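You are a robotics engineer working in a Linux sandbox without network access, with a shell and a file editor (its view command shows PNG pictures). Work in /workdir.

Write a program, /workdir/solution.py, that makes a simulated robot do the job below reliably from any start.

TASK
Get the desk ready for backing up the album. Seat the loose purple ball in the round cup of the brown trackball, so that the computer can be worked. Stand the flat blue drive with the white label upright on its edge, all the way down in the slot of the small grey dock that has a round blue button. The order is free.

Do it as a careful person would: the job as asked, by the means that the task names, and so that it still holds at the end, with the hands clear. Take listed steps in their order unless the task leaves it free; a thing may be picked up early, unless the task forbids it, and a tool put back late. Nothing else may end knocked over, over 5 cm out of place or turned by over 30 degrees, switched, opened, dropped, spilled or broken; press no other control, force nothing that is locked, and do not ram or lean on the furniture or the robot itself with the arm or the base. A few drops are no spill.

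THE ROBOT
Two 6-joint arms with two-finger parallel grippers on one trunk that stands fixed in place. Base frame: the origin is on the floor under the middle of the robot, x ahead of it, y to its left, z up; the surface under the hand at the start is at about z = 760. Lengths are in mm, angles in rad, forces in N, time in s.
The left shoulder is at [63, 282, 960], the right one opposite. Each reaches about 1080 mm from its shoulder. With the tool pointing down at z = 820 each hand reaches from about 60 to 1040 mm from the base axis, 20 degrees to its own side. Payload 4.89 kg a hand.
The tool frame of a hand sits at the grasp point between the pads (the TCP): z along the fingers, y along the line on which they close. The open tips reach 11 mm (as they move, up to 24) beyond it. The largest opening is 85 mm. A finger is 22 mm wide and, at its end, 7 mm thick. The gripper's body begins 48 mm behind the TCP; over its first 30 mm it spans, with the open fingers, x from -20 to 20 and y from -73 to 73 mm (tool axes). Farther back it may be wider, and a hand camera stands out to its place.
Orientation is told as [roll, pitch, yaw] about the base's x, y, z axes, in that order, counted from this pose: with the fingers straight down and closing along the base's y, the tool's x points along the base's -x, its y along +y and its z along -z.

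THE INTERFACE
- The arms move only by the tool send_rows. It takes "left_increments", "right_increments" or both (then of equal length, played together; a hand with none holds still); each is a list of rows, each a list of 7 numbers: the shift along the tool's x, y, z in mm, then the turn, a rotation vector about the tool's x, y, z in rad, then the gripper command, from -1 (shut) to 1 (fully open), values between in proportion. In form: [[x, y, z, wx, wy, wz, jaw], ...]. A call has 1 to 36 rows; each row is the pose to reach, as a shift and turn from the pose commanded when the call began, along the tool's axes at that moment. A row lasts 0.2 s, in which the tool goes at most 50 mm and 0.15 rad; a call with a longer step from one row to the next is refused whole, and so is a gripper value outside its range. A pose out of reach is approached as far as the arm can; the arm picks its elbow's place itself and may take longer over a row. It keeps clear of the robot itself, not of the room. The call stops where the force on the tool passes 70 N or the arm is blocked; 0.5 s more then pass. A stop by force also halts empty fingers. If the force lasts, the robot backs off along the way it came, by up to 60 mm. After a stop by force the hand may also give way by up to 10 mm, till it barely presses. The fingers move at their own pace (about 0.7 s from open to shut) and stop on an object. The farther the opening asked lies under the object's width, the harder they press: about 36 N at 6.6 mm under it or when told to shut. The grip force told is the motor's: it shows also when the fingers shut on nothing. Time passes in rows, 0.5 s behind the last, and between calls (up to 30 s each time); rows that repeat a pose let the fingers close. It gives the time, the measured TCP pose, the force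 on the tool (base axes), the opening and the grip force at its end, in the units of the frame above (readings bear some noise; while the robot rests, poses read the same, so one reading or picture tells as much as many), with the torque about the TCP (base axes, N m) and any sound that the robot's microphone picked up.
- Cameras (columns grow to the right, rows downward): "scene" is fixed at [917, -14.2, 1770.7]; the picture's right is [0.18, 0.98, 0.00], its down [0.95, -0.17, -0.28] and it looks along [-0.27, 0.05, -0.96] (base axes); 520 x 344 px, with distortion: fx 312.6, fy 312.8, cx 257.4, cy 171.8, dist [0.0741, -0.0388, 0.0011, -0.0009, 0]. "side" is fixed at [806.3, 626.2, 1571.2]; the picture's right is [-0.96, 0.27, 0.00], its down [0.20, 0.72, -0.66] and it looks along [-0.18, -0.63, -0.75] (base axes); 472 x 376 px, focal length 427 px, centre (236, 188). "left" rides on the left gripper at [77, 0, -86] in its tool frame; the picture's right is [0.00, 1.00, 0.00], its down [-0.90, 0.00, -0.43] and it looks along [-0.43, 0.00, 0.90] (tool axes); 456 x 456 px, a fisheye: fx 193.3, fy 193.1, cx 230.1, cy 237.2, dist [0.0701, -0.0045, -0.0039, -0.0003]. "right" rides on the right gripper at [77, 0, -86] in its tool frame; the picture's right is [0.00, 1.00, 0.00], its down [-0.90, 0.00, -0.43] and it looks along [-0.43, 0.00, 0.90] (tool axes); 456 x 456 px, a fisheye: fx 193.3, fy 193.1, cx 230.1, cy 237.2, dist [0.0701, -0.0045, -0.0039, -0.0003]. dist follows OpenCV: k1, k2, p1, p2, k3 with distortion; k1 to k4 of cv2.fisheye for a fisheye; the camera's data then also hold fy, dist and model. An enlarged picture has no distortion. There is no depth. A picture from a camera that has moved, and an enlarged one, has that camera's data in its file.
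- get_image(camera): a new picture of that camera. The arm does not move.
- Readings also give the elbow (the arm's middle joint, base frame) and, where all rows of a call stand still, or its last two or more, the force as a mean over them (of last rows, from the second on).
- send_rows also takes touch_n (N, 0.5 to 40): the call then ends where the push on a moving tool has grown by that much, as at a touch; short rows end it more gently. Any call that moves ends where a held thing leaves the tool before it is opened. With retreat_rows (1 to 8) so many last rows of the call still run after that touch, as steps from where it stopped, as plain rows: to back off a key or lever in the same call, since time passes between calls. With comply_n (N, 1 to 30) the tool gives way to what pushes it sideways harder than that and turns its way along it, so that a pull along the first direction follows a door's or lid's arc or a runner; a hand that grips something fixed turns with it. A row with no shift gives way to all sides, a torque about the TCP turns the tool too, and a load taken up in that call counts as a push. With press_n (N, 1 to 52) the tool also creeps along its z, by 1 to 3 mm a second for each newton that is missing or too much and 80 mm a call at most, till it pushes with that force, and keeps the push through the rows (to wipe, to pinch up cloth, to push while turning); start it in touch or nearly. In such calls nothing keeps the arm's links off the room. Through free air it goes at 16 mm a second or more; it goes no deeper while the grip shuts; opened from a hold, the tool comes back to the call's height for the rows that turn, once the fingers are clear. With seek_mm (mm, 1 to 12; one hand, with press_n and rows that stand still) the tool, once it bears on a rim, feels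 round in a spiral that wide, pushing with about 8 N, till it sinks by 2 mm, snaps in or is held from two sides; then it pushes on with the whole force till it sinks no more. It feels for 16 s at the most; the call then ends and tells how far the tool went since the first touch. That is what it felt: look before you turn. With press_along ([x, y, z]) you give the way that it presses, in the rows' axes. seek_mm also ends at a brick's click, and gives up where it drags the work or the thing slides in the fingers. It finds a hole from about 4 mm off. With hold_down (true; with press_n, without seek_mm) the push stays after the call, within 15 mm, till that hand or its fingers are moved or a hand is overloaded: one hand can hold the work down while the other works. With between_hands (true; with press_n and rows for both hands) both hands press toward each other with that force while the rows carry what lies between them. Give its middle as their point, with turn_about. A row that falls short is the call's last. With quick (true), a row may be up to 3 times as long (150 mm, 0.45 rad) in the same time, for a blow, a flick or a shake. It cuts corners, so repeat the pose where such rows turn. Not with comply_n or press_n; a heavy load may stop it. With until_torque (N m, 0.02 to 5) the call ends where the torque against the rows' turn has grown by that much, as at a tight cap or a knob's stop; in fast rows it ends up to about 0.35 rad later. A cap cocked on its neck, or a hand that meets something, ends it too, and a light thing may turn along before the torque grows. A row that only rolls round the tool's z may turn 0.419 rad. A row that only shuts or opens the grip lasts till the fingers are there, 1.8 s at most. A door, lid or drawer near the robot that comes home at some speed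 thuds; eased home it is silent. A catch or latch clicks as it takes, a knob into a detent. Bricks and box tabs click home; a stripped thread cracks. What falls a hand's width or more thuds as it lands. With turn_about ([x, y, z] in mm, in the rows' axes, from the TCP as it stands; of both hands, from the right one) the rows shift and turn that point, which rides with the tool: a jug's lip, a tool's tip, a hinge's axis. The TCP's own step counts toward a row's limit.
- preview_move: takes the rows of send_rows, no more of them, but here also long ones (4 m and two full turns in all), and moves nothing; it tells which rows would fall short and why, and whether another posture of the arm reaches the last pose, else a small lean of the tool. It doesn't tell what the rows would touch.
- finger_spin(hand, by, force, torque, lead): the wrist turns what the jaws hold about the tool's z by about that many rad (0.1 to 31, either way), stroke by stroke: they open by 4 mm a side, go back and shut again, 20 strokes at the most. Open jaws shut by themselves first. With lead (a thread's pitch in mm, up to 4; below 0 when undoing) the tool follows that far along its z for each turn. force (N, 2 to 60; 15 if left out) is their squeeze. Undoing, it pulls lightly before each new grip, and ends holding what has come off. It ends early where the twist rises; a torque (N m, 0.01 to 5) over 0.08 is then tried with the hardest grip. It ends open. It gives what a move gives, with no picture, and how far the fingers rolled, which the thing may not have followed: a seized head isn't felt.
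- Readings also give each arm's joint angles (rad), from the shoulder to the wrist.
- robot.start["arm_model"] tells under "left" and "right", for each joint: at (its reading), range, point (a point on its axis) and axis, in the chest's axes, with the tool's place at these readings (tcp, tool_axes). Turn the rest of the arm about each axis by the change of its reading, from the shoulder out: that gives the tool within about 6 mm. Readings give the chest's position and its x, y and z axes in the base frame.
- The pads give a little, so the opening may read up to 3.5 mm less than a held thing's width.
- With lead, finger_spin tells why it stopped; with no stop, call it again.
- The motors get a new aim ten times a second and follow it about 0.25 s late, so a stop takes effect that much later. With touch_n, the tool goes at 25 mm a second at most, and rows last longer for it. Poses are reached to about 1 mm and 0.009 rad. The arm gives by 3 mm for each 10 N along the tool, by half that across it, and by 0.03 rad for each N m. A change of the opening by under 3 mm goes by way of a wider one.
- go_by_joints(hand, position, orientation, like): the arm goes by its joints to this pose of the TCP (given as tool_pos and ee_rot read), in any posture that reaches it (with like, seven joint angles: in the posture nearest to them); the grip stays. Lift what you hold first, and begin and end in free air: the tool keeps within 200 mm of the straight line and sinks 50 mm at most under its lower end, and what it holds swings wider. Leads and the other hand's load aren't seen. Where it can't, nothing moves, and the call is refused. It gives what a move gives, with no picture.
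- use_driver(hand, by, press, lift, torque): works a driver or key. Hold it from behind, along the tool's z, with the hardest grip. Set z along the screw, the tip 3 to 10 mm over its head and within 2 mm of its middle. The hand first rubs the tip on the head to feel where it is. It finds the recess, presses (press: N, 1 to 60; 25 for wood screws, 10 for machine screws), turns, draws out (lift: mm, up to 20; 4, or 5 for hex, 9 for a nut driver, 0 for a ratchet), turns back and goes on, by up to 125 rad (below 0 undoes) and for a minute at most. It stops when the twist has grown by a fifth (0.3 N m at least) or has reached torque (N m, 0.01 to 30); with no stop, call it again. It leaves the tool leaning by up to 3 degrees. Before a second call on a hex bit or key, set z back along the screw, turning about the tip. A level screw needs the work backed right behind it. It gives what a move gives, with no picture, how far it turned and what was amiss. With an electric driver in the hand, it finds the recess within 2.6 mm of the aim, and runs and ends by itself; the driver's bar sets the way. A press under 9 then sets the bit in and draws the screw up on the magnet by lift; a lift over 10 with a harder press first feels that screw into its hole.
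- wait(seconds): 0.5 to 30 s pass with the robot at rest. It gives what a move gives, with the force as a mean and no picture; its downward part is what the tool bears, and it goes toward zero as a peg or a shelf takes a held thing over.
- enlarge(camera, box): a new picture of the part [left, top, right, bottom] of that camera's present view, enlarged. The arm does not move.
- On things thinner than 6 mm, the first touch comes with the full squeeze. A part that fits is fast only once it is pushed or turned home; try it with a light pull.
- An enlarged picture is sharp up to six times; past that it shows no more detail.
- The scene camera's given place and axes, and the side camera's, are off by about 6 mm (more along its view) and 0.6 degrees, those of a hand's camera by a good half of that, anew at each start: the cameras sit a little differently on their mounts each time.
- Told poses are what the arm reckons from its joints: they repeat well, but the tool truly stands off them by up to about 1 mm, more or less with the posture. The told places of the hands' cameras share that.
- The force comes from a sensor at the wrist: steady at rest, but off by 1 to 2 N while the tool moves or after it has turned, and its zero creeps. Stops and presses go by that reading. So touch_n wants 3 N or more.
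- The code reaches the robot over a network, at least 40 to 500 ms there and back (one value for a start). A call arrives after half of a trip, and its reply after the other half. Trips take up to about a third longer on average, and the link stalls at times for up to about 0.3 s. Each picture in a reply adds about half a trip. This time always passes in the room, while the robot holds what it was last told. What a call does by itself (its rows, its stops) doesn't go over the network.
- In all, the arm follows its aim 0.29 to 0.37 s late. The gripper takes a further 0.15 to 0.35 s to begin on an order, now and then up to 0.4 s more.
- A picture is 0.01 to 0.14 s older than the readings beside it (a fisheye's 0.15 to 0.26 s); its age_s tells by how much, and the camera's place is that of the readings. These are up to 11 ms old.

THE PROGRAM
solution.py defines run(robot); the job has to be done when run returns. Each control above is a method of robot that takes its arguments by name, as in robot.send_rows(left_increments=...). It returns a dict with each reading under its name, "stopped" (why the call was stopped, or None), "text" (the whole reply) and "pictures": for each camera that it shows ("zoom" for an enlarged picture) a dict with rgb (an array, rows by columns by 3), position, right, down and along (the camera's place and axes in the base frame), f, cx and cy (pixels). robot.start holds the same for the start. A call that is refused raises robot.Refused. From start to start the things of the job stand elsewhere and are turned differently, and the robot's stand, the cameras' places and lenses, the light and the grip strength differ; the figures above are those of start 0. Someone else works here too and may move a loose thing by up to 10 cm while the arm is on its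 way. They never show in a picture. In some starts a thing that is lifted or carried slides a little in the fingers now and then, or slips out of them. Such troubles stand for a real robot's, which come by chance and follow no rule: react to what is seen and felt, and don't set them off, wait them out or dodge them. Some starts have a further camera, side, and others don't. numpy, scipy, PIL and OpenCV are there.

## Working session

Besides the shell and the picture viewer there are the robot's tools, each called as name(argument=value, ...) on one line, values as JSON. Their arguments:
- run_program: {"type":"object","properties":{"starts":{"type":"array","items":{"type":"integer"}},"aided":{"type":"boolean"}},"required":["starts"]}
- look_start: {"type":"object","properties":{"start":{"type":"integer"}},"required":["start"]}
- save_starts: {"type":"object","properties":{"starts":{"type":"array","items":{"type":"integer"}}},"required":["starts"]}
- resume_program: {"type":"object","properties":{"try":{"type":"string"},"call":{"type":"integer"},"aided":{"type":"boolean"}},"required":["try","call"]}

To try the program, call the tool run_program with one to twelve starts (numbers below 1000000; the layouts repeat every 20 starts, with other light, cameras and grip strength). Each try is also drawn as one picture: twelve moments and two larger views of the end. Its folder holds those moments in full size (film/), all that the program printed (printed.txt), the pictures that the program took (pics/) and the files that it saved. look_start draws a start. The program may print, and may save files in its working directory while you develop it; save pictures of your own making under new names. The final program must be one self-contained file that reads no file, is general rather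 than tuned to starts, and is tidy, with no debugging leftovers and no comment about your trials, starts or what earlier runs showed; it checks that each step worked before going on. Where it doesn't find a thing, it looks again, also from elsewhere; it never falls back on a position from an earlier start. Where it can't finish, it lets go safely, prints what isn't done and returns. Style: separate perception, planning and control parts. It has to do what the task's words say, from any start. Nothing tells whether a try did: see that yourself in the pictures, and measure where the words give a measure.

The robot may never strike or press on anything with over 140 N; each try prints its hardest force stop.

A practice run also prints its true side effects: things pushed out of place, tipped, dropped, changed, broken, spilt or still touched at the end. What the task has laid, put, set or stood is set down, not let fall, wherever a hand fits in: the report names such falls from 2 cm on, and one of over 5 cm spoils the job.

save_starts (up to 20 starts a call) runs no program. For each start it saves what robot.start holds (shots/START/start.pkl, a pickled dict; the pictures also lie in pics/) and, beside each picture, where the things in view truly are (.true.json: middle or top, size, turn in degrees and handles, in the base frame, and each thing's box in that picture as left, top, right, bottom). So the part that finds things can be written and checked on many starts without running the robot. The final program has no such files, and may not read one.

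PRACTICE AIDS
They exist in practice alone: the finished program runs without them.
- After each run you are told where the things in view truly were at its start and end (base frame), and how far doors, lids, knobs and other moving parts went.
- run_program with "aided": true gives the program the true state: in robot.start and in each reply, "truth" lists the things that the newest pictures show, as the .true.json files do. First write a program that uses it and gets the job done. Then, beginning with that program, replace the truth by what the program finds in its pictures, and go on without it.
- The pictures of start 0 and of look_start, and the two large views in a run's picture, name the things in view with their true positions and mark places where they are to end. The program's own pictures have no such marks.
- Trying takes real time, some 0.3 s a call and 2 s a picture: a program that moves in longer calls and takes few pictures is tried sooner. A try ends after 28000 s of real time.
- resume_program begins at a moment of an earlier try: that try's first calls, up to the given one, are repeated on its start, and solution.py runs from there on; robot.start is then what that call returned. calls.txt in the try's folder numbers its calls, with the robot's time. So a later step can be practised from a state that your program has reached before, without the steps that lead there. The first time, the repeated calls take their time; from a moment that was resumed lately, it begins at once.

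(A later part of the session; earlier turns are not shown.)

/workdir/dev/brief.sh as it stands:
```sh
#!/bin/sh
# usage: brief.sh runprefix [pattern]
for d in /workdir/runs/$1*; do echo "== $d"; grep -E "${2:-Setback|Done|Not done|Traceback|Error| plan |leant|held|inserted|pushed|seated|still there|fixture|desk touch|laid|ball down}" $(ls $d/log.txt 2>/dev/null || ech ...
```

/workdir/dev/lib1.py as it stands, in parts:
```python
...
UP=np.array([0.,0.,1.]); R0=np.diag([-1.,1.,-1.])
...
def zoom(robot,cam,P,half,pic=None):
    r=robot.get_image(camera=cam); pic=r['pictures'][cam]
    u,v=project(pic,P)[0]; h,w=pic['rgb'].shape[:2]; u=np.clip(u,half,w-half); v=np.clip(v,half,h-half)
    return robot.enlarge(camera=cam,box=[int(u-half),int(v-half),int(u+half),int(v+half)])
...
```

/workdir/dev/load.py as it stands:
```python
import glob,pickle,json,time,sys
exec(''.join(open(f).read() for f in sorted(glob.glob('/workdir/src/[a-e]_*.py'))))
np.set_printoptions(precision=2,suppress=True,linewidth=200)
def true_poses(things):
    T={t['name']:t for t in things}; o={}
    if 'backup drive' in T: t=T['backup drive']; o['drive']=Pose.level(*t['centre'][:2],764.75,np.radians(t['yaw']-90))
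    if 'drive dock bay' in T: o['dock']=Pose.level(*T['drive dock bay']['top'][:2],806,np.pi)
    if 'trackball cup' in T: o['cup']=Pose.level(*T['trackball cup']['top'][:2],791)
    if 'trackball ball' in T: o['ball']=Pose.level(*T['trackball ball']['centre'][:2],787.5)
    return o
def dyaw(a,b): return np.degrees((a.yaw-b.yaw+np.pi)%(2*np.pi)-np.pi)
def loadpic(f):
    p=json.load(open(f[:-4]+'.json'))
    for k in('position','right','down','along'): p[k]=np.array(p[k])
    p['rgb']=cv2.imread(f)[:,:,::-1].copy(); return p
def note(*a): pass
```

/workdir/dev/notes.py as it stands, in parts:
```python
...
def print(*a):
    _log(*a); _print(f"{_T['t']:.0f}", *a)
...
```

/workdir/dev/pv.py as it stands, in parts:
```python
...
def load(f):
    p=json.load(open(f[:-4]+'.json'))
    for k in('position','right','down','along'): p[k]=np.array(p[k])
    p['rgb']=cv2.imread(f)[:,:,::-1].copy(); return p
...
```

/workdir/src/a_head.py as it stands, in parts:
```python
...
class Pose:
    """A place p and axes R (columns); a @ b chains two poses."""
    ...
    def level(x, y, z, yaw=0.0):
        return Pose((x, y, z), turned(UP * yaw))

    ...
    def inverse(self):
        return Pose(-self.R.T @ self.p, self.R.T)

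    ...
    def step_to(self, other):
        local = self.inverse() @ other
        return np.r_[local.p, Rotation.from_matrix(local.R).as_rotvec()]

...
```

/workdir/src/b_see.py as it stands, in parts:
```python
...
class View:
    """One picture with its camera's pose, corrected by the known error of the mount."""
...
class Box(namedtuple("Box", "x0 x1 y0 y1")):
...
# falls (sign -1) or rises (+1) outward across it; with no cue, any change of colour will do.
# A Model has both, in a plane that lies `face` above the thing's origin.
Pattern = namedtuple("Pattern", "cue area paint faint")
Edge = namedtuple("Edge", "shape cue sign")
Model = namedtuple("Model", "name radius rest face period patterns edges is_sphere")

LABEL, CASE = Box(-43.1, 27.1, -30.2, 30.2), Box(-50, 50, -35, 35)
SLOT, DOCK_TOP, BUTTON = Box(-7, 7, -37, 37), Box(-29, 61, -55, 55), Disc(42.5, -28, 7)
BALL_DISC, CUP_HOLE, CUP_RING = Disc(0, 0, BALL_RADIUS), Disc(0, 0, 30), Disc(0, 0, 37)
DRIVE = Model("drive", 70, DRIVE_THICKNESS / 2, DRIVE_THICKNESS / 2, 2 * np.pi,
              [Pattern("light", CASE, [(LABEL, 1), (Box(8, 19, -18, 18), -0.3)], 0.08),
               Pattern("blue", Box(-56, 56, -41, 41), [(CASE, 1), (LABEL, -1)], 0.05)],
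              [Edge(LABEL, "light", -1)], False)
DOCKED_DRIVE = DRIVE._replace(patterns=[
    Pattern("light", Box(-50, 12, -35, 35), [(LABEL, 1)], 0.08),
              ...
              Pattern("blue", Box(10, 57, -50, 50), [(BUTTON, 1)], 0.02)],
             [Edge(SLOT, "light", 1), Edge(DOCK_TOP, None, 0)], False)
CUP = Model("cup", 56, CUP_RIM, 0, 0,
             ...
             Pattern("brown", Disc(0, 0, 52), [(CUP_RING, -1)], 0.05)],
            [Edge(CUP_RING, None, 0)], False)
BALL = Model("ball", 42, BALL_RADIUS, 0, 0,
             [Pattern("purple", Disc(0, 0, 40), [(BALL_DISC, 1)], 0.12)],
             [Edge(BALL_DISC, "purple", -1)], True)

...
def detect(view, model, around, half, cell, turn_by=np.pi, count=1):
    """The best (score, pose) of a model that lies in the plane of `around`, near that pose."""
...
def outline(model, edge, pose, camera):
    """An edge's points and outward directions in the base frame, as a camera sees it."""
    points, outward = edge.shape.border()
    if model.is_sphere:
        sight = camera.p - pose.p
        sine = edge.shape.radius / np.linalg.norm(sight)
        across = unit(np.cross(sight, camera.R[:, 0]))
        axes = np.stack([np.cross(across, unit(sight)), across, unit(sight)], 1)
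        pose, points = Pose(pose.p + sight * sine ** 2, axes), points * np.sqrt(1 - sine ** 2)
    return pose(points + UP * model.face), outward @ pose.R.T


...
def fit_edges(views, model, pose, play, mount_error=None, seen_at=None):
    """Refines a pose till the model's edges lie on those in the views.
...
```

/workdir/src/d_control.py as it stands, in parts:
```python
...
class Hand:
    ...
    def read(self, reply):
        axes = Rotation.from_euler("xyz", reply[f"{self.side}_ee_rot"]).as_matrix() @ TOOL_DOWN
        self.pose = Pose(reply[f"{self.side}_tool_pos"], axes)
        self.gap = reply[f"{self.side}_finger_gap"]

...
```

```bash
cd /workdir && dev/brief.sh 007 "inserted|pushed|Setback|held " | head -80; sed -n 60,85p runs/007_start8/calls.txt | cut -c1-150; cat dev/q4.py dev/q5.py
```

```text
== /workdir/runs/007_start10
75 held ball 0.76 [ 0.27  1.23 -1.27]
Setback: the drive lies where no hand can take it.
Setback: the drive lies where no hand can take it.
Setback: the drive lies where no hand can take it.
Setback: the drive lies where no hand can take it.
Setback: the drive lies where no hand can take it.
Setback: the drive lies where no hand can take it.
== /workdir/runs/007_start3
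60 held ball 0.82 [ 1.44 -0.33 -1.76]
Setback: something is in the fingers' way to the drive.
208 held [ 0.38  0.23  0.47 -0.01 -0.01  0.  ]
224 held [0.26 0.03 0.46 0.   0.   0.  ]
232 inserted 0.07
233 pushed 0.10
== /workdir/runs/007_start4
65 held ball 0.78 [ 0.42  0.15 -1.95]
158 held [ 0.23  0.58 -0.19  0.01  0.02 -0.  ]
190 held [ 0.26  0.05  0.2   0.   -0.01 -0.  ]
   . 194.1 r n8  [842.3 -11.1 919.5] err 0.6 0.007 gap 0.0 f [0.4, 0.1, 0.0] stopped in row 8 (right hand): the held thing left the tool; the commanded pose is now the measured one 
Setback: what the right hand held has slipped out.
Setback: the fingers shut to 0 mm instead of 70 mm.
300 held [ 0.12 -0.08  0.26  0.01 -0.02 -0.  ]
   . 304.6 r n8  [888.4 -65.1 919.8] err 0.3 0.002 gap 0.0 f [0.0, 0.1, -0.6] stopped in row 8 (right hand): the held thing left the tool; the commanded pose is now the measured one 
Setback: what the right hand held has slipped out.
352 held [ 0.56 -0.16  0.05  0.01 -0.01 -0.  ]
   . 357.4 r n8  [856.2 -30.2 919.5] err 0.9 0.000 gap 18.9 f [-0.4, 0.0, -0.3] stopped in row 8 (right hand): the held thing left the tool; the commanded pose is now the measured one ['heard: thud']
Setback: what the right hand held has slipped out.
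408 held [ 0.58  0.37 -0.01  0.01 -0.01 -0.01]
Setback: what the right hand held has slipped out.
   . 410.4 l n1  [ 400.8  319.3 1060.8] err 0.0 0.000 gap 85.0 f [0.0, -0.1, 0.8] stopped in row 1 (right hand): the held thing left the tool; the commanded pose is now the measured one 
459 held [ 0.37 -0.58  0.13  0.01 -0.    0.  ]
472 held [ 0.1  -0.7   0.33 -0.   -0.   -0.  ]
481 inserted 0.57
483 pushed 0.58
== /workdir/runs/007_start5
65 held ball 0.77 [ 1.71 -0.48 -2.07]
158 held [-0.33 -0.48  0.44 -0.   -0.   -0.  ]
197 held [ 0.36 -0.43  0.57 -0.01 -0.01 -0.  ]
210 held [ 0.06 -0.07  0.24  0.   -0.    0.  ]
219 inserted 0.56
220 pushed 0.37
== /workdir/runs/007_start6
64 held ball 0.83 [ 0.38  0.32 -1.39]
154 held [-0.6  -0.11  1.41 -0.   -0.01 -0.  ]
195 held [ 0.82 -0.39 -0.7   0.   -0.01  0.  ]
210 held [ 0.44  0.51  0.38 -0.    0.01  0.  ]
219 inserted -0.35
220 pushed -0.49
== /workdir/runs/007_start7
63 held ball 0.77 [0.09 0.11 0.87]
154 held [ 0.9   0.72  2.63 -0.    0.   -0.  ]
Setback: something is in the fingers' way to the drive.
248 held [ 1.2   0.03  3.33  0.    0.   -0.  ]
292 held [ 0.2   0.2   0.49 -0.   -0.01 -0.  ]
307 held [ 0.4   0.49  0.47 -0.    0.    0.  ]
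316 inserted 0.21
317 pushed 0.19
== /workdir/runs/007_start8
65 held ball 0.78 [-1.59  0.62 -0.91]
163 held [ 0.84 -0.36  1.98  0.01 -0.   -0.  ]
207 held [ 0.09  0.41 -0.04 -0.   -0.01  0.  ]
   . 216.5 r n20  [827.7 -65.4 920.1] err 0.2 0.007 gap 0.0 f [0.0, 2.1, -0.3] stopped in row 20 (right hand): the held thing left the tool; the commanded pose is now the measured one 
Setback: what the right hand held has slipped out.
Setback: the right hand didn't get there (None).
Setback: the right hand didn't get there (None).
Setback: the right hand didn't get there (None).
Setback: the right hand didn't get there (None).
Setback: the right hand didn't get there (None).
== /workdir/runs/007_start9
65 held ball 0.76 [ 1.97  0.79 -0.99]
Setback: the fingers shut to 0 mm instead of 70 mm.
211 held None
Setback: the drive can't be made out in the fingers.
291 held [-0.06  0.44  1.75 -0.   -0.01  0.  ]
328 held [ 0.23 -0.24  0.35  0.   -0.01  0.  ]
342 held [-0.14 -0.21 -0.11  0.    0.01 -0.  ]
349 inserted 0.19
350 pushed 0.17
60 149.2 s send_rows
61 150.8 s send_rows
62 152.3 s send_rows
63 156.0 s send_rows
64 157.6 s send_rows
65 159.2 s send_rows
66 160.7 s send_rows
67 163.0 s send_rows
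68 163.1 s enlarge
69 164.9 s send_rows
70 168.7 s send_rows
71 170.8 s send_rows
72 172.2 s send_rows
73 174.2 s send_rows
74 174.3 s enlarge
75 176.8 s send_rows
76 184.6 s send_rows
77 189.4 s send_rows
78 194.2 s send_rows
79 194.3 s enlarge
80 196.2 s send_rows
81 199.8 s send_rows
82 201.4 s send_rows
83 203.0 s send_rows
84 204.6 s send_rows
85 206.6 s send_rows
exec(open('/workdir/dev/load.py').read())
st=pickle.load(open('shots/10/start.pkl','rb')); arms={s:Arm(st,s) for s in('left','right')}
T=true_poses([t for g in glob.glob('shots/10/pics/*.true.json') for t in json.load(open(g))['things']])
f=sorted(glob.glob('runs/007_start10/pics/*scene.png'))[4]; p=loadpic(f); v=View(p)
sh=(T['dock'].p-detect(v,DOCK,T['dock'],50,3)[0][1].p)*(1,1,0); v=View(p,np.r_[sh@v.told.R,0,0,0]); print(sh)
desk=DeskMap(v); desk.erase(T['drive'],FOOTPRINT['drive'])
for n in('dock','cup'): desk.add(T[n],FOOTPRINT[n])
sp=plan_spots(arms['right'],desk,T['dock']); print(len(sp))
for side in arms: print(side,[(l,c,round(Pinch(side,np.radians(l),c).room(arms[side],desk,T['drive']),0)) for l,c in((-15,-1),(-25,-1),(-35,-1),(-44,-1),(-15,1))], arms[side].posture(Pinch(side,-.6,-1).tool(T['drive'])).angles)
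rgb,_=v.rectify(desk.MIDDLE,desk.HALF,desk.CELL); a=np.clip(rgb*1.2,0,255).astype(np.uint8); a[desk.room==0]=a[desk.room==0]//2+np.uint8([100,0,0])
cv2.imwrite('dev/t2.png',a[:,:,::-1])
for f in sorted(glob.glob('runs/007_start9/pics/*zoom.png')): print(f[-12:-9],loadpic(f)['position'],end='; ')
exec(open('/workdir/dev/load.py').read())
ims=[]
for f,g in (('runs/007_start9/pics/112_zoom.png',Pose.level(864,58,764.75,np.radians(22))),):
    p=loadpic(f); v=View(p); s,g=detect(v,DRIVE,g,12,1.5,0)[0]; print(s,g.p)
    for e in (Edge(LABEL,'light',-1),Edge(LABEL,None,0),Edge(LABEL,'blue',1)):
        m=DRIVE._replace(edges=[e]); q=g
        for _ in range(2): r=fit_edges([v],m,q,(5,5,10,.2,.2,.1)); q=r.pose
        print(e.cue,r.support,q.p,np.degrees(np.arccos(q.R[2,2])))
        pts,out=outline(m,e,q,v.camera); px,_,w=trace_edge(v,v.camera,e,pts,out,2.0)
        im=cv2.resize(p['rgb'],None,fx=3,fy=3,interpolation=cv2.INTER_CUBIC); c=v.project(q.p)
        for a,b in zip(px,w): cv2.circle(im,tuple(np.round(a*3+1).astype(int)),2,(0,255,0) if b>.3 else (255,0,0),-1)
        x,y=(c*3).astype(int); ims.append(im[y-300:y+300,x-230:x+230])
cv2.imwrite('dev/t.png',np.hstack(ims)[:,:,::-1])
```

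```bash
cd /workdir && grep -B3 -A6 "inserted" runs/007_start3/log.txt | cut -c1-230; python3 - <<'E'
import json,glob
for g in glob.glob('shots/8/pics/*scene*.true.json'):
    for t in json.load(open(g))['things']: print(t)
E
```

```text
   . 227.2 r n4  [ 800.5 -159.3  901.1] err 0.8 0.012 gap 70.1 f [1.9, 0.4, -1.3]  
   . 228.7 r n4  [ 800.7 -160.5  900.9] err 0.5 0.004 gap 70.1 f [2.3, 1.0, -1.8]  
   . 232.1 r n13 {'touch_n': 4.0} [ 801.  -160.2  856.1] err 4.2 0.001 gap 70.1 f [0.4, -0.5, 1.2] stopped in row 13 (right hand): the force on the tool changed by as much as was asked; the commanded pose now  
232 inserted 0.07
   . 233.4 r n2 {'touch_n': 10} [ 800.6 -160.1  856.1] err 6.1 0.003 gap 70.1 f [0.0, 0.1, 0.4] stopped in row 2 (right hand): the force on the tool changed by as much as was asked; the commanded pose now l 
233 pushed 0.10
   . 234.8 r n4  [ 800.5 -160.4  857.2] err 1.0 0.003 gap 70.1 f [-0.2, 0.3, -1.2]  
   . 236.1 r n1  [ 800.5 -160.3  857.3] err 0.1 0.000 gap 85.2 f [-0.1, 0.0, -0.6]  
   . 237.9 r n6  [ 747.5 -160.3  902.8] err 0.5 0.000 gap 85.2 f [0.3, -0.4, -0.8]  
   . 239.3 r n4  [ 752.5 -159.8  906.8] err 0.6 0.002 gap 85.2 f [-0.8, -0.2, -1.0]  
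{'name': 'trackball ball', 'centre': [487.0, 203.0, 787.0], 'size': [55.0, 55.0, 55.0], 'yaw': -30.0, 'tilt': 0, 'foot_top_z': [760.0, 815.0], 'box': [328, 189, 350, 210]}
{'name': 'trackball cup', 'top': [803.0, 255.0, 768.0], 'size': [57.0, 57.0], 'yaw': -90.0}
{'name': 'backup drive', 'centre': [835.0, 67.0, 765.0], 'size': [70.0, 100.0, 10.0], 'yaw': 5.0, 'tilt': 0, 'foot_top_z': [760.0, 769.0], 'box': [179, 222, 225, 270]}
{'name': 'drive dock bay', 'top': [816.0, -210.0, 773.0], 'size': [74.0, 14.0], 'yaw': -90.0}
{'name': 'cassette lid', 'centre': [552.0, -222.0, 815.0], 'handles': [[511.0, -222.0, 815.0]], 'moves': 'turns', 'axis': [0.0, 1.0, 0.0], 'pivot': [596.0, -222.0, 817.0], 'now': 0.3, 'shut_open': [0.0, 100.0], 'box': [195, 73, 245, 121]}
{'name': 'tape rewind key', 'centre': [458.0, -178.0, 810.0], 'handles': [[458.0, -178.0, 813.0]], 'moves': 'slides', 'axis': [0.0, 0.0, -1.0], 'now': -0.0, 'shut_open': [0.0, 3.0], 'box': [253, 86, 263, 95]}
{'name': 'tape play key', 'centre': [458.0, -222.0, 810.0], 'handles': [[458.0, -222.0, 813.0]], 'moves': 'slides', 'axis': [0.0, 0.0, -1.0], 'now': -0.0, 'shut_open': [0.0, 3.0], 'box': [240, 74, 250, 84]}
{'name': 'tape eject key', 'centre': [501.0, -274.0, 815.0], 'handles': [[494.0, -274.0, 816.0]], 'moves': 'turns', 'axis': [0.0, -1.0, 0.0], 'pivot': [514.0, -274.0, 801.0], 'now': -0.0, 'shut_open': [0.0, 12.0], 'box': [217, 67, 229, 77]}
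{'name': 'cassette player', 'centre': [562.0, -222.0, 787.0], 'size': [156.0, 250.0, 54.0], 'yaw': -90.0, 'tilt': 0, 'foot_top_z': [760.0, 814.0], 'box': [163, 58, 269, 150]}
{'name': 'tape stop key', 'centre': [458.0, -266.0, 810.0], 'handles': [[458.0, -266.0, 813.0]], 'moves': 'slides', 'axis': [0.0, 0.0, -1.0], 'now': -0.0, 'shut_open': [0.0, 3.0], 'box': [230, 62, 240, 73]}
{'name': 'cassette', 'centre': [610.0, -40.0, 766.0], 'size': [100.0, 64.0, 12.0], 'yaw': -102.0, 'tilt': 0, 'foot_top_z': [760.0, 772.0], 'box': [226, 142, 263, 183]}
{'name': 'cassette', 'centre': [490.0, -30.0, 766.0], 'size': [100.0, 64.0, 12.0], 'yaw': -83.0, 'tilt': 0, 'foot_top_z': [760.0, 772.0], 'box': [260, 120, 301, 159]}
{'name': 'copy button', 'centre': [774.0, -182.0, 808.0], 'handles': [[774.0, -182.0, 809.0]], 'moves': 'slides', 'axis': [0.0, 0.0, -1.0], 'now': -0.0, 'shut_open': [0.0, 2.0], 'box': [160, 152, 165, 157]}
{'name': 'main click button', 'centre': [757.0, 283.0, 776.0], 'handles': [[756.0, 285.0, 781.0]], 'moves': 'slides', 'axis': [0.0, 0.0, -1.0], 'now': -0.0, 'shut_open': [0.0, 1.0], 'box': [269, 273, 298, 317]}
{'name': 'menu click button', 'centre': [760.0, 221.0, 776.0], 'handles': [[759.0, 215.0, 781.0]], 'moves': 'slides', 'axis': [0.0, 0.0, -1.0], 'now': -0.0, 'shut_open': [0.0, 1.0], 'box': [241, 255, 284, 287]}
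{'name': 'drive dock', 'centre': [800.0, -210.0, 783.0], 'size': [110.0, 90.0, 46.0], 'yaw': -90.0, 'tilt': 0, 'foot_top_z': [760.0, 806.0], 'box': [122, 128, 177, 183]}
```

```bash
cd /workdir && cp -r src dev/src_v1 && python3 - <<'E'
import re
p='src/b_see.py'; s=open(p).read()

s=s.replace('''# A Model has both, in a plane that lies `face` above the thing's origin.
Pattern = namedtuple("Pattern", "cue area paint faint")
Edge = namedtuple("Edge", "shape cue sign")
Model = namedtuple("Model", "name radius rest face period patterns edges is_sphere")
''','''# A Model has both, in a plane that lies `face` above the thing's origin, which rests `rest`
# above the desk. Its edges are drawn flat, or are the outline of a sphere or of a slab.
Pattern = namedtuple("Pattern", "cue area paint faint")
Edge = namedtuple("Edge", "shape cue sign")
Model = namedtuple("Model", "name radius rest face period patterns edges body")
''')
s=s.replace('''              [Edge(LABEL, "light", -1)], False)
''','''              [Edge(LABEL, "blue", 1)], "flat")
DRIVE_BACK = DRIVE._replace(
    period=np.pi, patterns=[Pattern("blue", Box(-60, 60, -45, 45), [(CASE, 1)], 0.1)],
    edges=[Edge(CASE, "blue", -1)], body="slab")
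''')
s=s.replace('Edge(DOCK_TOP, None, 0)], False)','Edge(DOCK_TOP, None, 0)], "flat")').replace('[Edge(CUP_RING, None, 0)], False)','[Edge(CUP_RING, None, 0)], "flat")').replace('[Edge(BALL_DISC, "purple", -1)], True)','[Edge(BALL_DISC, "purple", -1)], "sphere")')
s=s.replace('''    if model.is_sphere:
''','''    if model.body == "slab":
        side_shows = ((pose.inverse()(camera.p) - points) * outward).sum(1) > 0
        points = points - np.outer(side_shows, UP * 2 * model.face)
    if model.body == "sphere":
''')
open(p,'w').write(s)
E
cat > dev/t_cue.py <<'E'
exec(open('/workdir/dev/load.py').read())
import re,ast
rows=[]
for d in sorted(glob.glob('runs/00[67]_*')):
    try: L=open(d+'/log.txt').read().split('\n')
    except: continue
    zs=sorted(glob.glob(d+'/pics/*zoom.png')); k=-1
    for i,l in enumerate(L):
        if l.startswith('   = truth'):
            k+=1
            m=re.search(r'fit drive ([\d.]+) ([\d.]+) <\[(.*?)\] yaw (.*?)> (.*)',L[i+1])
            T={t[0]:t for t in ast.literal_eval(l[11:])}
            if m and 'drive' in T and T['drive'][3]==0 and T['drive'][1][2]<767:
                g=np.array(m[3].split(),float); t=T['drive']
                if np.linalg.norm(g-t[1])<25: rows.append((zs[k],Pose.level(*t[1][:2],764.75,np.radians(t[2]-90))))
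print(len(rows))
for f,g in rows:
    v=View(loadpic(f)); line=f[5:].replace('/pics','')[:-9].ljust(18)
    s,q0=detect(v,DRIVE,g,14,1.5,0.05)[0]; line+=f'{s:.2f} '
    for e in (Edge(LABEL,'light',-1),Edge(LABEL,'blue',1),Edge(LABEL,None,0)):
        m=DRIVE._replace(edges=[e]); q=q0
        for _ in range(2): r=fit_edges([v],m,q,(5,5,10,.2,.2,.1)); q=r.pose
        line+=f'| {r.support:.2f} {np.round(g.step_to(q)[:3],1)} t{np.degrees(np.arccos(q.R[2,2])):.1f}'.ljust(36)
    print(line)
E
python3 dev/t_cue.py
```

```text
72
007_start10/071   0.82 | 1.00 [ 2.8 -3.5  3.4] t0.3        | 1.00 [ 5.3 -2.4  5.9] t0.4        | 1.00 [ 2.8 -3.5  3.4] t0.3        
007_start10/082   0.81 | 1.00 [ 2.6 -3.6  3.2] t0.3        | 1.00 [ 5.2 -2.4  5.9] t0.4        | 1.00 [ 2.5 -3.7  3.2] t0.3        
007_start10/092   0.81 | 1.00 [ 2.5 -3.6  3.2] t0.3        | 1.00 [ 5.1 -2.4  5.9] t0.4        | 1.00 [ 2.5 -3.6  3.3] t0.3        
007_start10/103   0.82 | 1.00 [ 2.6 -3.6  3.3] t0.3        | 1.00 [ 5.3 -2.4  6. ] t0.4        | 1.00 [ 2.6 -3.6  3.3] t0.3        
007_start10/114   0.81 | 1.00 [ 2.6 -3.7  3.4] t0.3        | 1.00 [ 5.2 -2.4  6.1] t0.4        | 1.00 [ 2.6 -3.7  3.4] t0.3        
007_start10/124   0.82 | 1.00 [ 2.7 -3.6  3. ] t0.3        | 1.00 [ 5.3 -2.4  5.7] t0.4        | 1.00 [ 2.7 -3.6  3.1] t0.3        
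007_start3/074    0.85 | 1.00 [ 2.  -1.9 -6.4] t0.4        | 1.00 [ 0.6 -2.1 -4.4] t0.6        | 1.00 [ 2.  -1.9 -6.4] t0.4        
007_start3/081    0.80 | 1.00 [-0.1  0.6 -6. ] t0.4        | 1.00 [ 0.   0.5 -3.2] t1.0        | 1.00 [-0.1  0.6 -6. ] t0.5        
007_start3/101    0.83 | 1.00 [ 1.8 -1.4 -6.8] t0.4        | 1.00 [ 0.4 -1.8 -4.9] t0.5        | 1.00 [ 1.8 -1.4 -6.8] t0.4        
007_start3/105    0.85 | 1.00 [ 5.3  0.9 -3.8] t0.9        | 1.00 [ 5.1  0.9 -2.4] t0.9        | 1.00 [ 5.3  0.9 -3.8] t0.9        
007_start3/112    0.83 | 1.00 [ 5.6  1.  -3.4] t0.9        | 1.00 [ 5.3  1.  -2.2] t1.0        | 1.00 [ 5.6  1.  -3.4] t0.8        
007_start4/072    0.88 | 1.00 [ 3.9  2.  -1.1] t0.9        | 1.00 [3.  1.5 1.6] t1.1           | 1.00 [ 3.9  1.9 -1.1] t0.9        
007_start4/076    0.84 | 1.00 [-2.2 -2.1 -2.6] t0.8        | 1.00 [-1.4 -2.2 -0.8] t1.0        | 1.00 [-2.2 -2.1 -2.6] t0.8        
007_start4/086    0.70 | 1.00 [-2.  -1.8 -2.3] t1.0        | 0.98 [-0.1 -1.8  1.5] t1.2        | 1.00 [-2.  -1.8 -2.4] t1.0        
007_start4/093    0.80 | 0.91 [ 0.5 -0.1  6.2] t5.8        | 0.92 [ 1.3 -0.3  8. ] t5.5        | 0.93 [1.7 0.5 9.8] t8.0           
007_start4/096    0.86 | 1.00 [-0.8 -1.8 -2.5] t1.2        | 0.87 [-2.1 -0.4  5.5] t8.5        | 1.00 [-0.8 -1.8 -2.5] t1.2        
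007_start4/098    0.87 | 1.00 [-0.9 -1.5 -3. ] t1.4        | 1.00 [-1.2 -1.6 -1.1] t0.7        | 1.00 [-0.9 -1.5 -3. ] t1.4        
007_start4/108    0.84 | 1.00 [-0.6 -1.6 -3.4] t0.8        | 1.00 [-0.8 -1.6 -1.8] t0.6        | 1.00 [-0.6 -1.6 -3.4] t0.8        
007_start4/122    0.91 | 1.00 [ 1.7  4.7 -0.6] t0.9        | 1.00 [1.4 4.  1.8] t1.3           | 1.00 [ 1.7  4.7 -0.6] t0.9        
007_start4/125    0.88 | 1.00 [-1.  -0.5 -3.4] t0.6        | 1.00 [-1.3 -0.6 -1.5] t0.2        | 1.00 [-1.  -0.5 -3.4] t0.6        
007_start4/147    0.91 | 1.00 [ 2.4  3.5 -0.2] t0.9        | 1.00 [1.9 2.6 2.5] t0.8           | 1.00 [ 2.4  3.5 -0.2] t0.9        
007_start4/150    0.86 | 1.00 [-0.9 -1.7 -3.5] t0.7        | 1.00 [-1.2 -1.7 -1. ] t0.2        | 1.00 [-0.9 -1.7 -3.5] t0.7        
007_start4/158    0.82 | 0.99 [-0.8 -2.  -3.3] t0.9        | 1.00 [-1.1 -2.  -1.4] t0.7        | 0.99 [-0.8 -2.  -3.3] t0.9        
007_start4/172    0.90 | 1.00 [-0.2  4.4 -0.8] t0.6        | 1.00 [-0.2  3.6  1.9] t1.2        | 1.00 [-0.2  4.4 -0.8] t0.6        
007_start4/174    0.82 | 1.00 [-1.6 -1.2 -3.2] t1.3        | 1.00 [-1.9 -1.2 -0.9] t0.6        | 1.00 [-1.6 -1.2 -3.2] t1.3        
007_start4/182    0.83 | 1.00 [-1.  -1.5 -3.4] t0.6        | 1.00 [-1.2 -1.5 -2. ] t0.4        | 1.00 [-1.  -1.5 -3.4] t0.6        
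007_start4/194    0.90 | 1.00 [-0.1  4.1 -0.8] t0.7        | 1.00 [-0.1  3.3  2. ] t1.2        | 1.00 [-0.1  4.1 -0.8] t0.7        
007_start4/196    0.83 | 1.00 [-1.6 -1.2 -3.2] t1.4        | 1.00 [-1.9 -1.3 -1.1] t0.5        | 1.00 [-1.6 -1.2 -3.2] t1.4        
007_start4/206    0.83 | 1.00 [-1.3 -1.9 -3.4] t0.6        | 1.00 [-1.5 -1.9 -1.8] t0.6        | 1.00 [-1.3 -1.9 -3.4] t0.6        
007_start4/218    0.91 | 1.00 [ 0.7  4.5 -0.5] t0.6        | 1.00 [0.8 3.8 2.2] t1.2           | 1.00 [ 0.7  4.5 -0.5] t0.6        
007_start4/220    0.84 | 1.00 [-0.9 -0.7 -3.6] t0.8        | 1.00 [-1.2 -0.8 -1.3] t0.4        | 1.00 [-0.9 -0.7 -3.6] t0.8        
007_start4/229    0.84 | 1.00 [-1.9 -1.8 -3.2] t0.7        | 1.00 [-2.1 -1.7 -1.5] t0.7        | 1.00 [-1.9 -1.8 -3.2] t0.7        
007_start5/073    0.90 | 1.00 [-2.7  1.9 -2.4] t0.1        | 1.00 [-1.3  0.6  1. ] t0.3        | 1.00 [-2.7  1.9 -2.4] t0.1        
007_start5/076    0.86 | 1.00 [ 0.4  1.6 -5.2] t0.4        | 1.00 [ 0.4  1.6 -2.7] t0.6        | 1.00 [ 0.4  1.6 -5.2] t0.4        
007_start5/086    0.78 | 1.00 [ 0.1  1.  -4.7] t0.4        | 1.00 [ 0.2  1.1 -2.9] t0.7        | 1.00 [ 0.1  1.  -4.7] t0.4        
007_start5/094    0.86 | 1.00 [ 0.1  1.2 -5.3] t0.3        | 0.80 [-0.4  0.2  3.2] t12.9       | 1.00 [ 0.1  1.2 -5.3] t0.3        
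007_start5/098    0.83 | 1.00 [ 1.5 -1.7 -4.7] t0.9        | 1.00 [ 1.1 -1.7 -2.3] t0.8        | 1.00 [ 1.5 -1.7 -4.7] t0.9        
007_start5/106    0.80 | 1.00 [ 1.8 -2.  -4.4] t0.7        | 1.00 [ 1.4 -2.  -2.6] t0.5        | 1.00 [ 1.8 -2.  -4.4] t0.7        
007_start6/072    0.86 | 1.00 [ 2.7 -1.5 -5. ] t0.7        | 1.00 [ 2.3 -2.1 -2.1] t0.4        | 1.00 [ 2.7 -1.5 -5. ] t0.7        
007_start6/077    0.78 | 1.00 [-2.   2.9  4.2] t0.5        | 1.00 [-2.7  2.8  6.3] t0.6        | 1.00 [-2.   2.9  4.2] t0.5        
007_start6/086    0.65 | 1.00 [-2.3  2.7  4.6] t0.4        | 0.97 [-3.9  2.8  7. ] t0.6        | 1.00 [-2.3  2.7  4.6] t0.5        
007_start6/093    0.80 | 1.00 [-2.   3.2  3.9] t0.7        | 1.00 [-2.7  3.2  5.9] t0.6        | 1.00 [-2.   3.2  3.9] t0.7        
007_start6/100    0.83 | 1.00 [ 2.8  2.  -6.2] t0.8        | 1.00 [ 2.4  2.  -4.2] t0.1        | 1.00 [ 2.8  2.  -6.2] t0.8        
007_start6/110    0.78 | 1.00 [ 1.6  2.2 -5.7] t1.2        | 1.00 [ 1.3  2.2 -4.7] t0.4        | 1.00 [ 1.6  2.2 -5.7] t1.2        
007_start7/073    0.85 | 1.00 [2.8 0.6 1.3] t0.5           | 1.00 [ 3.4 -0.   3.9] t0.8        | 1.00 [2.8 0.6 1.3] t0.5           
007_start7/078    0.75 | 1.00 [-2.2 -0.7 -5.4] t0.6        | 1.00 [-0.6 -0.6 -2. ] t0.5        | 1.00 [-2.1 -0.7 -5.4] t0.6        
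007_start7/087    0.73 | 1.00 [-2.1 -0.2 -4.4] t0.6        | 0.94 [ 1.2 -0.3 -0.5] t1.0        | 1.00 [-2.1 -0.2 -4.5] t0.7        
007_start7/094    0.87 | 1.00 [-2.1 -0.8 -5.1] t0.4        | 1.00 [-0.5 -0.8 -2. ] t0.7        | 1.00 [-2.1 -0.8 -5.1] t0.4        
007_start7/101    0.88 | 1.00 [-0.8  1.3  0.9] t0.7        | 1.00 [-1.2  1.3  3.3] t0.1        | 1.00 [-0.8  1.3  0.9] t0.7        
007_start7/118    0.86 | 1.00 [ 1.3 -2.3  1.1] t0.6        | 1.00 [ 0.9 -2.9  3.9] t1.3        | 1.00 [ 1.3 -2.3  1.1] t0.6        
007_start7/124    0.85 | 1.00 [-2.4 -1.5 -5.2] t0.1        | 1.00 [-0.7 -1.5 -2.1] t0.4        | 1.00 [-2.4 -1.5 -5.2] t0.1        
007_start7/129    0.73 | 1.00 [-1.5 -1.4 -4.3] t0.2        | 0.93 [ 2.1 -1.2 -0.3] t0.4        | 1.00 [-1.6 -1.4 -4.4] t0.2        
007_start7/136    0.84 | 1.00 [-1.9 -0.6 -5.3] t0.3        | 1.00 [-0.4 -0.6 -2.3] t0.5        | 1.00 [-1.9 -0.6 -5.3] t0.3        
007_start7/143    0.88 | 1.00 [0.1 1.5 0.5] t0.8           | 1.00 [-0.2  1.5  2.6] t0.6        | 1.00 [0.1 1.5 0.5] t0.8           
007_start7/153    0.85 | 1.00 [-0.9  1.3  0.8] t0.7        | 1.00 [-1.1  1.3  1.9] t0.2        | 1.00 [-0.9  1.3  0.8] t0.7        
007_start8/073    0.87 | 1.00 [-3.4  3.9 -8. ] t0.7        | 1.00 [-2.9  3.  -5.6] t0.4        | 1.00 [-3.4  3.9 -8. ] t0.7        
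007_start8/078    0.68 | 1.00 [-2.6 -1.5  2.9] t0.8        | 1.00 [-1.8 -1.4  5.3] t1.3        | 1.00 [-2.6 -1.5  2.9] t0.8        
007_start8/089    0.58 | 1.00 [-1.9 -1.8  3.4] t0.4        | 0.97 [ 0.5 -1.7  7.7] t0.5        | 1.00 [-1.9 -1.8  3.4] t0.4        
007_start8/096    0.82 | 0.88 [-2.8 -1.3  2.8] t0.7        | 0.96 [ 0.4 -0.  12.6] t4.1        | 0.94 [-2.8 -1.3  2.8] t0.7        
007_start8/102    0.84 | 1.00 [ 3.9 -1.8 -9.1] t1.1        | 0.85 [ 2.6 -0.8 -1.8] t7.5        | 1.00 [ 3.9 -1.8 -9.1] t1.1        
007_start8/111    0.77 | 1.00 [ 2.8 -1.6 -9.2] t1.0        | 1.00 [ 2.6 -1.7 -7.8] t1.1        | 1.00 [ 2.8 -1.6 -9.2] t1.0        
007_start9/070    0.86 | 1.00 [3.1 1.3 0.9] t0.7           | 1.00 [2.1 1.4 2.9] t0.7           | 1.00 [3.1 1.3 0.9] t0.7           
007_start9/072    0.84 | 1.00 [2.3 1.7 0.8] t0.5           | 1.00 [1.6 1.5 2.5] t0.9           | 1.00 [2.3 1.7 0.8] t0.5           
007_start9/094    0.86 | 1.00 [3.5 2.  0.3] t0.9           | 1.00 [2.3 1.9 3.3] t0.7           | 1.00 [3.5 2.  0.3] t0.9           
007_start9/101    0.56 | 1.00 [ 0.4 -1.3  6.9] t0.7        | 1.00 [ 0.5 -1.3  8.3] t1.7        | 1.00 [ 0.4 -1.3  6.9] t0.7        
007_start9/112    0.56 | 0.49 [10.5  0.3 11.9] t8.3        | 0.42 [ 8.4 -1.3  7.9] t1.8        | 0.56 [10.3 -1.2  7.1] t0.5        
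007_start9/131    0.86 | 1.00 [3.6 2.2 0.3] t0.9           | 1.00 [2.7 2.1 2.8] t0.8           | 1.00 [3.6 2.2 0.3] t1.0           
007_start9/137    0.55 | 1.00 [ 0.3 -1.   7.2] t0.5        | 1.00 [ 0.3 -1.1  8.7] t0.6        | 1.00 [ 0.3 -1.   7.2] t0.5        
007_start9/145    0.56 | 0.41 [12.8 -0.6 11.6] t16.7       | 0.40 [ 8.3 -1.5  7.9] t1.1        | 0.52 [10.5 -1.5  7.2] t0.4        
007_start9/152    0.58 | 1.00 [ 0.1 -2.3  7.1] t0.6        | 1.00 [ 0.2 -2.3  8.7] t2.0        | 1.00 [ 0.1 -2.3  7.1] t0.6        
007_start9/157    0.83 | 1.00 [-0.8 -2.2 -1.3] t0.7        | 1.00 [-1.2 -2.3  0.3] t1.7        | 1.00 [-0.8 -2.2 -1.3] t0.7        
007_start9/162    0.82 | 1.00 [-0.9 -1.6 -1.1] t0.7        | 1.00 [-1.1 -1.6 -0.1] t0.7        | 1.00 [-0.9 -1.6 -1.1] t0.7        
```

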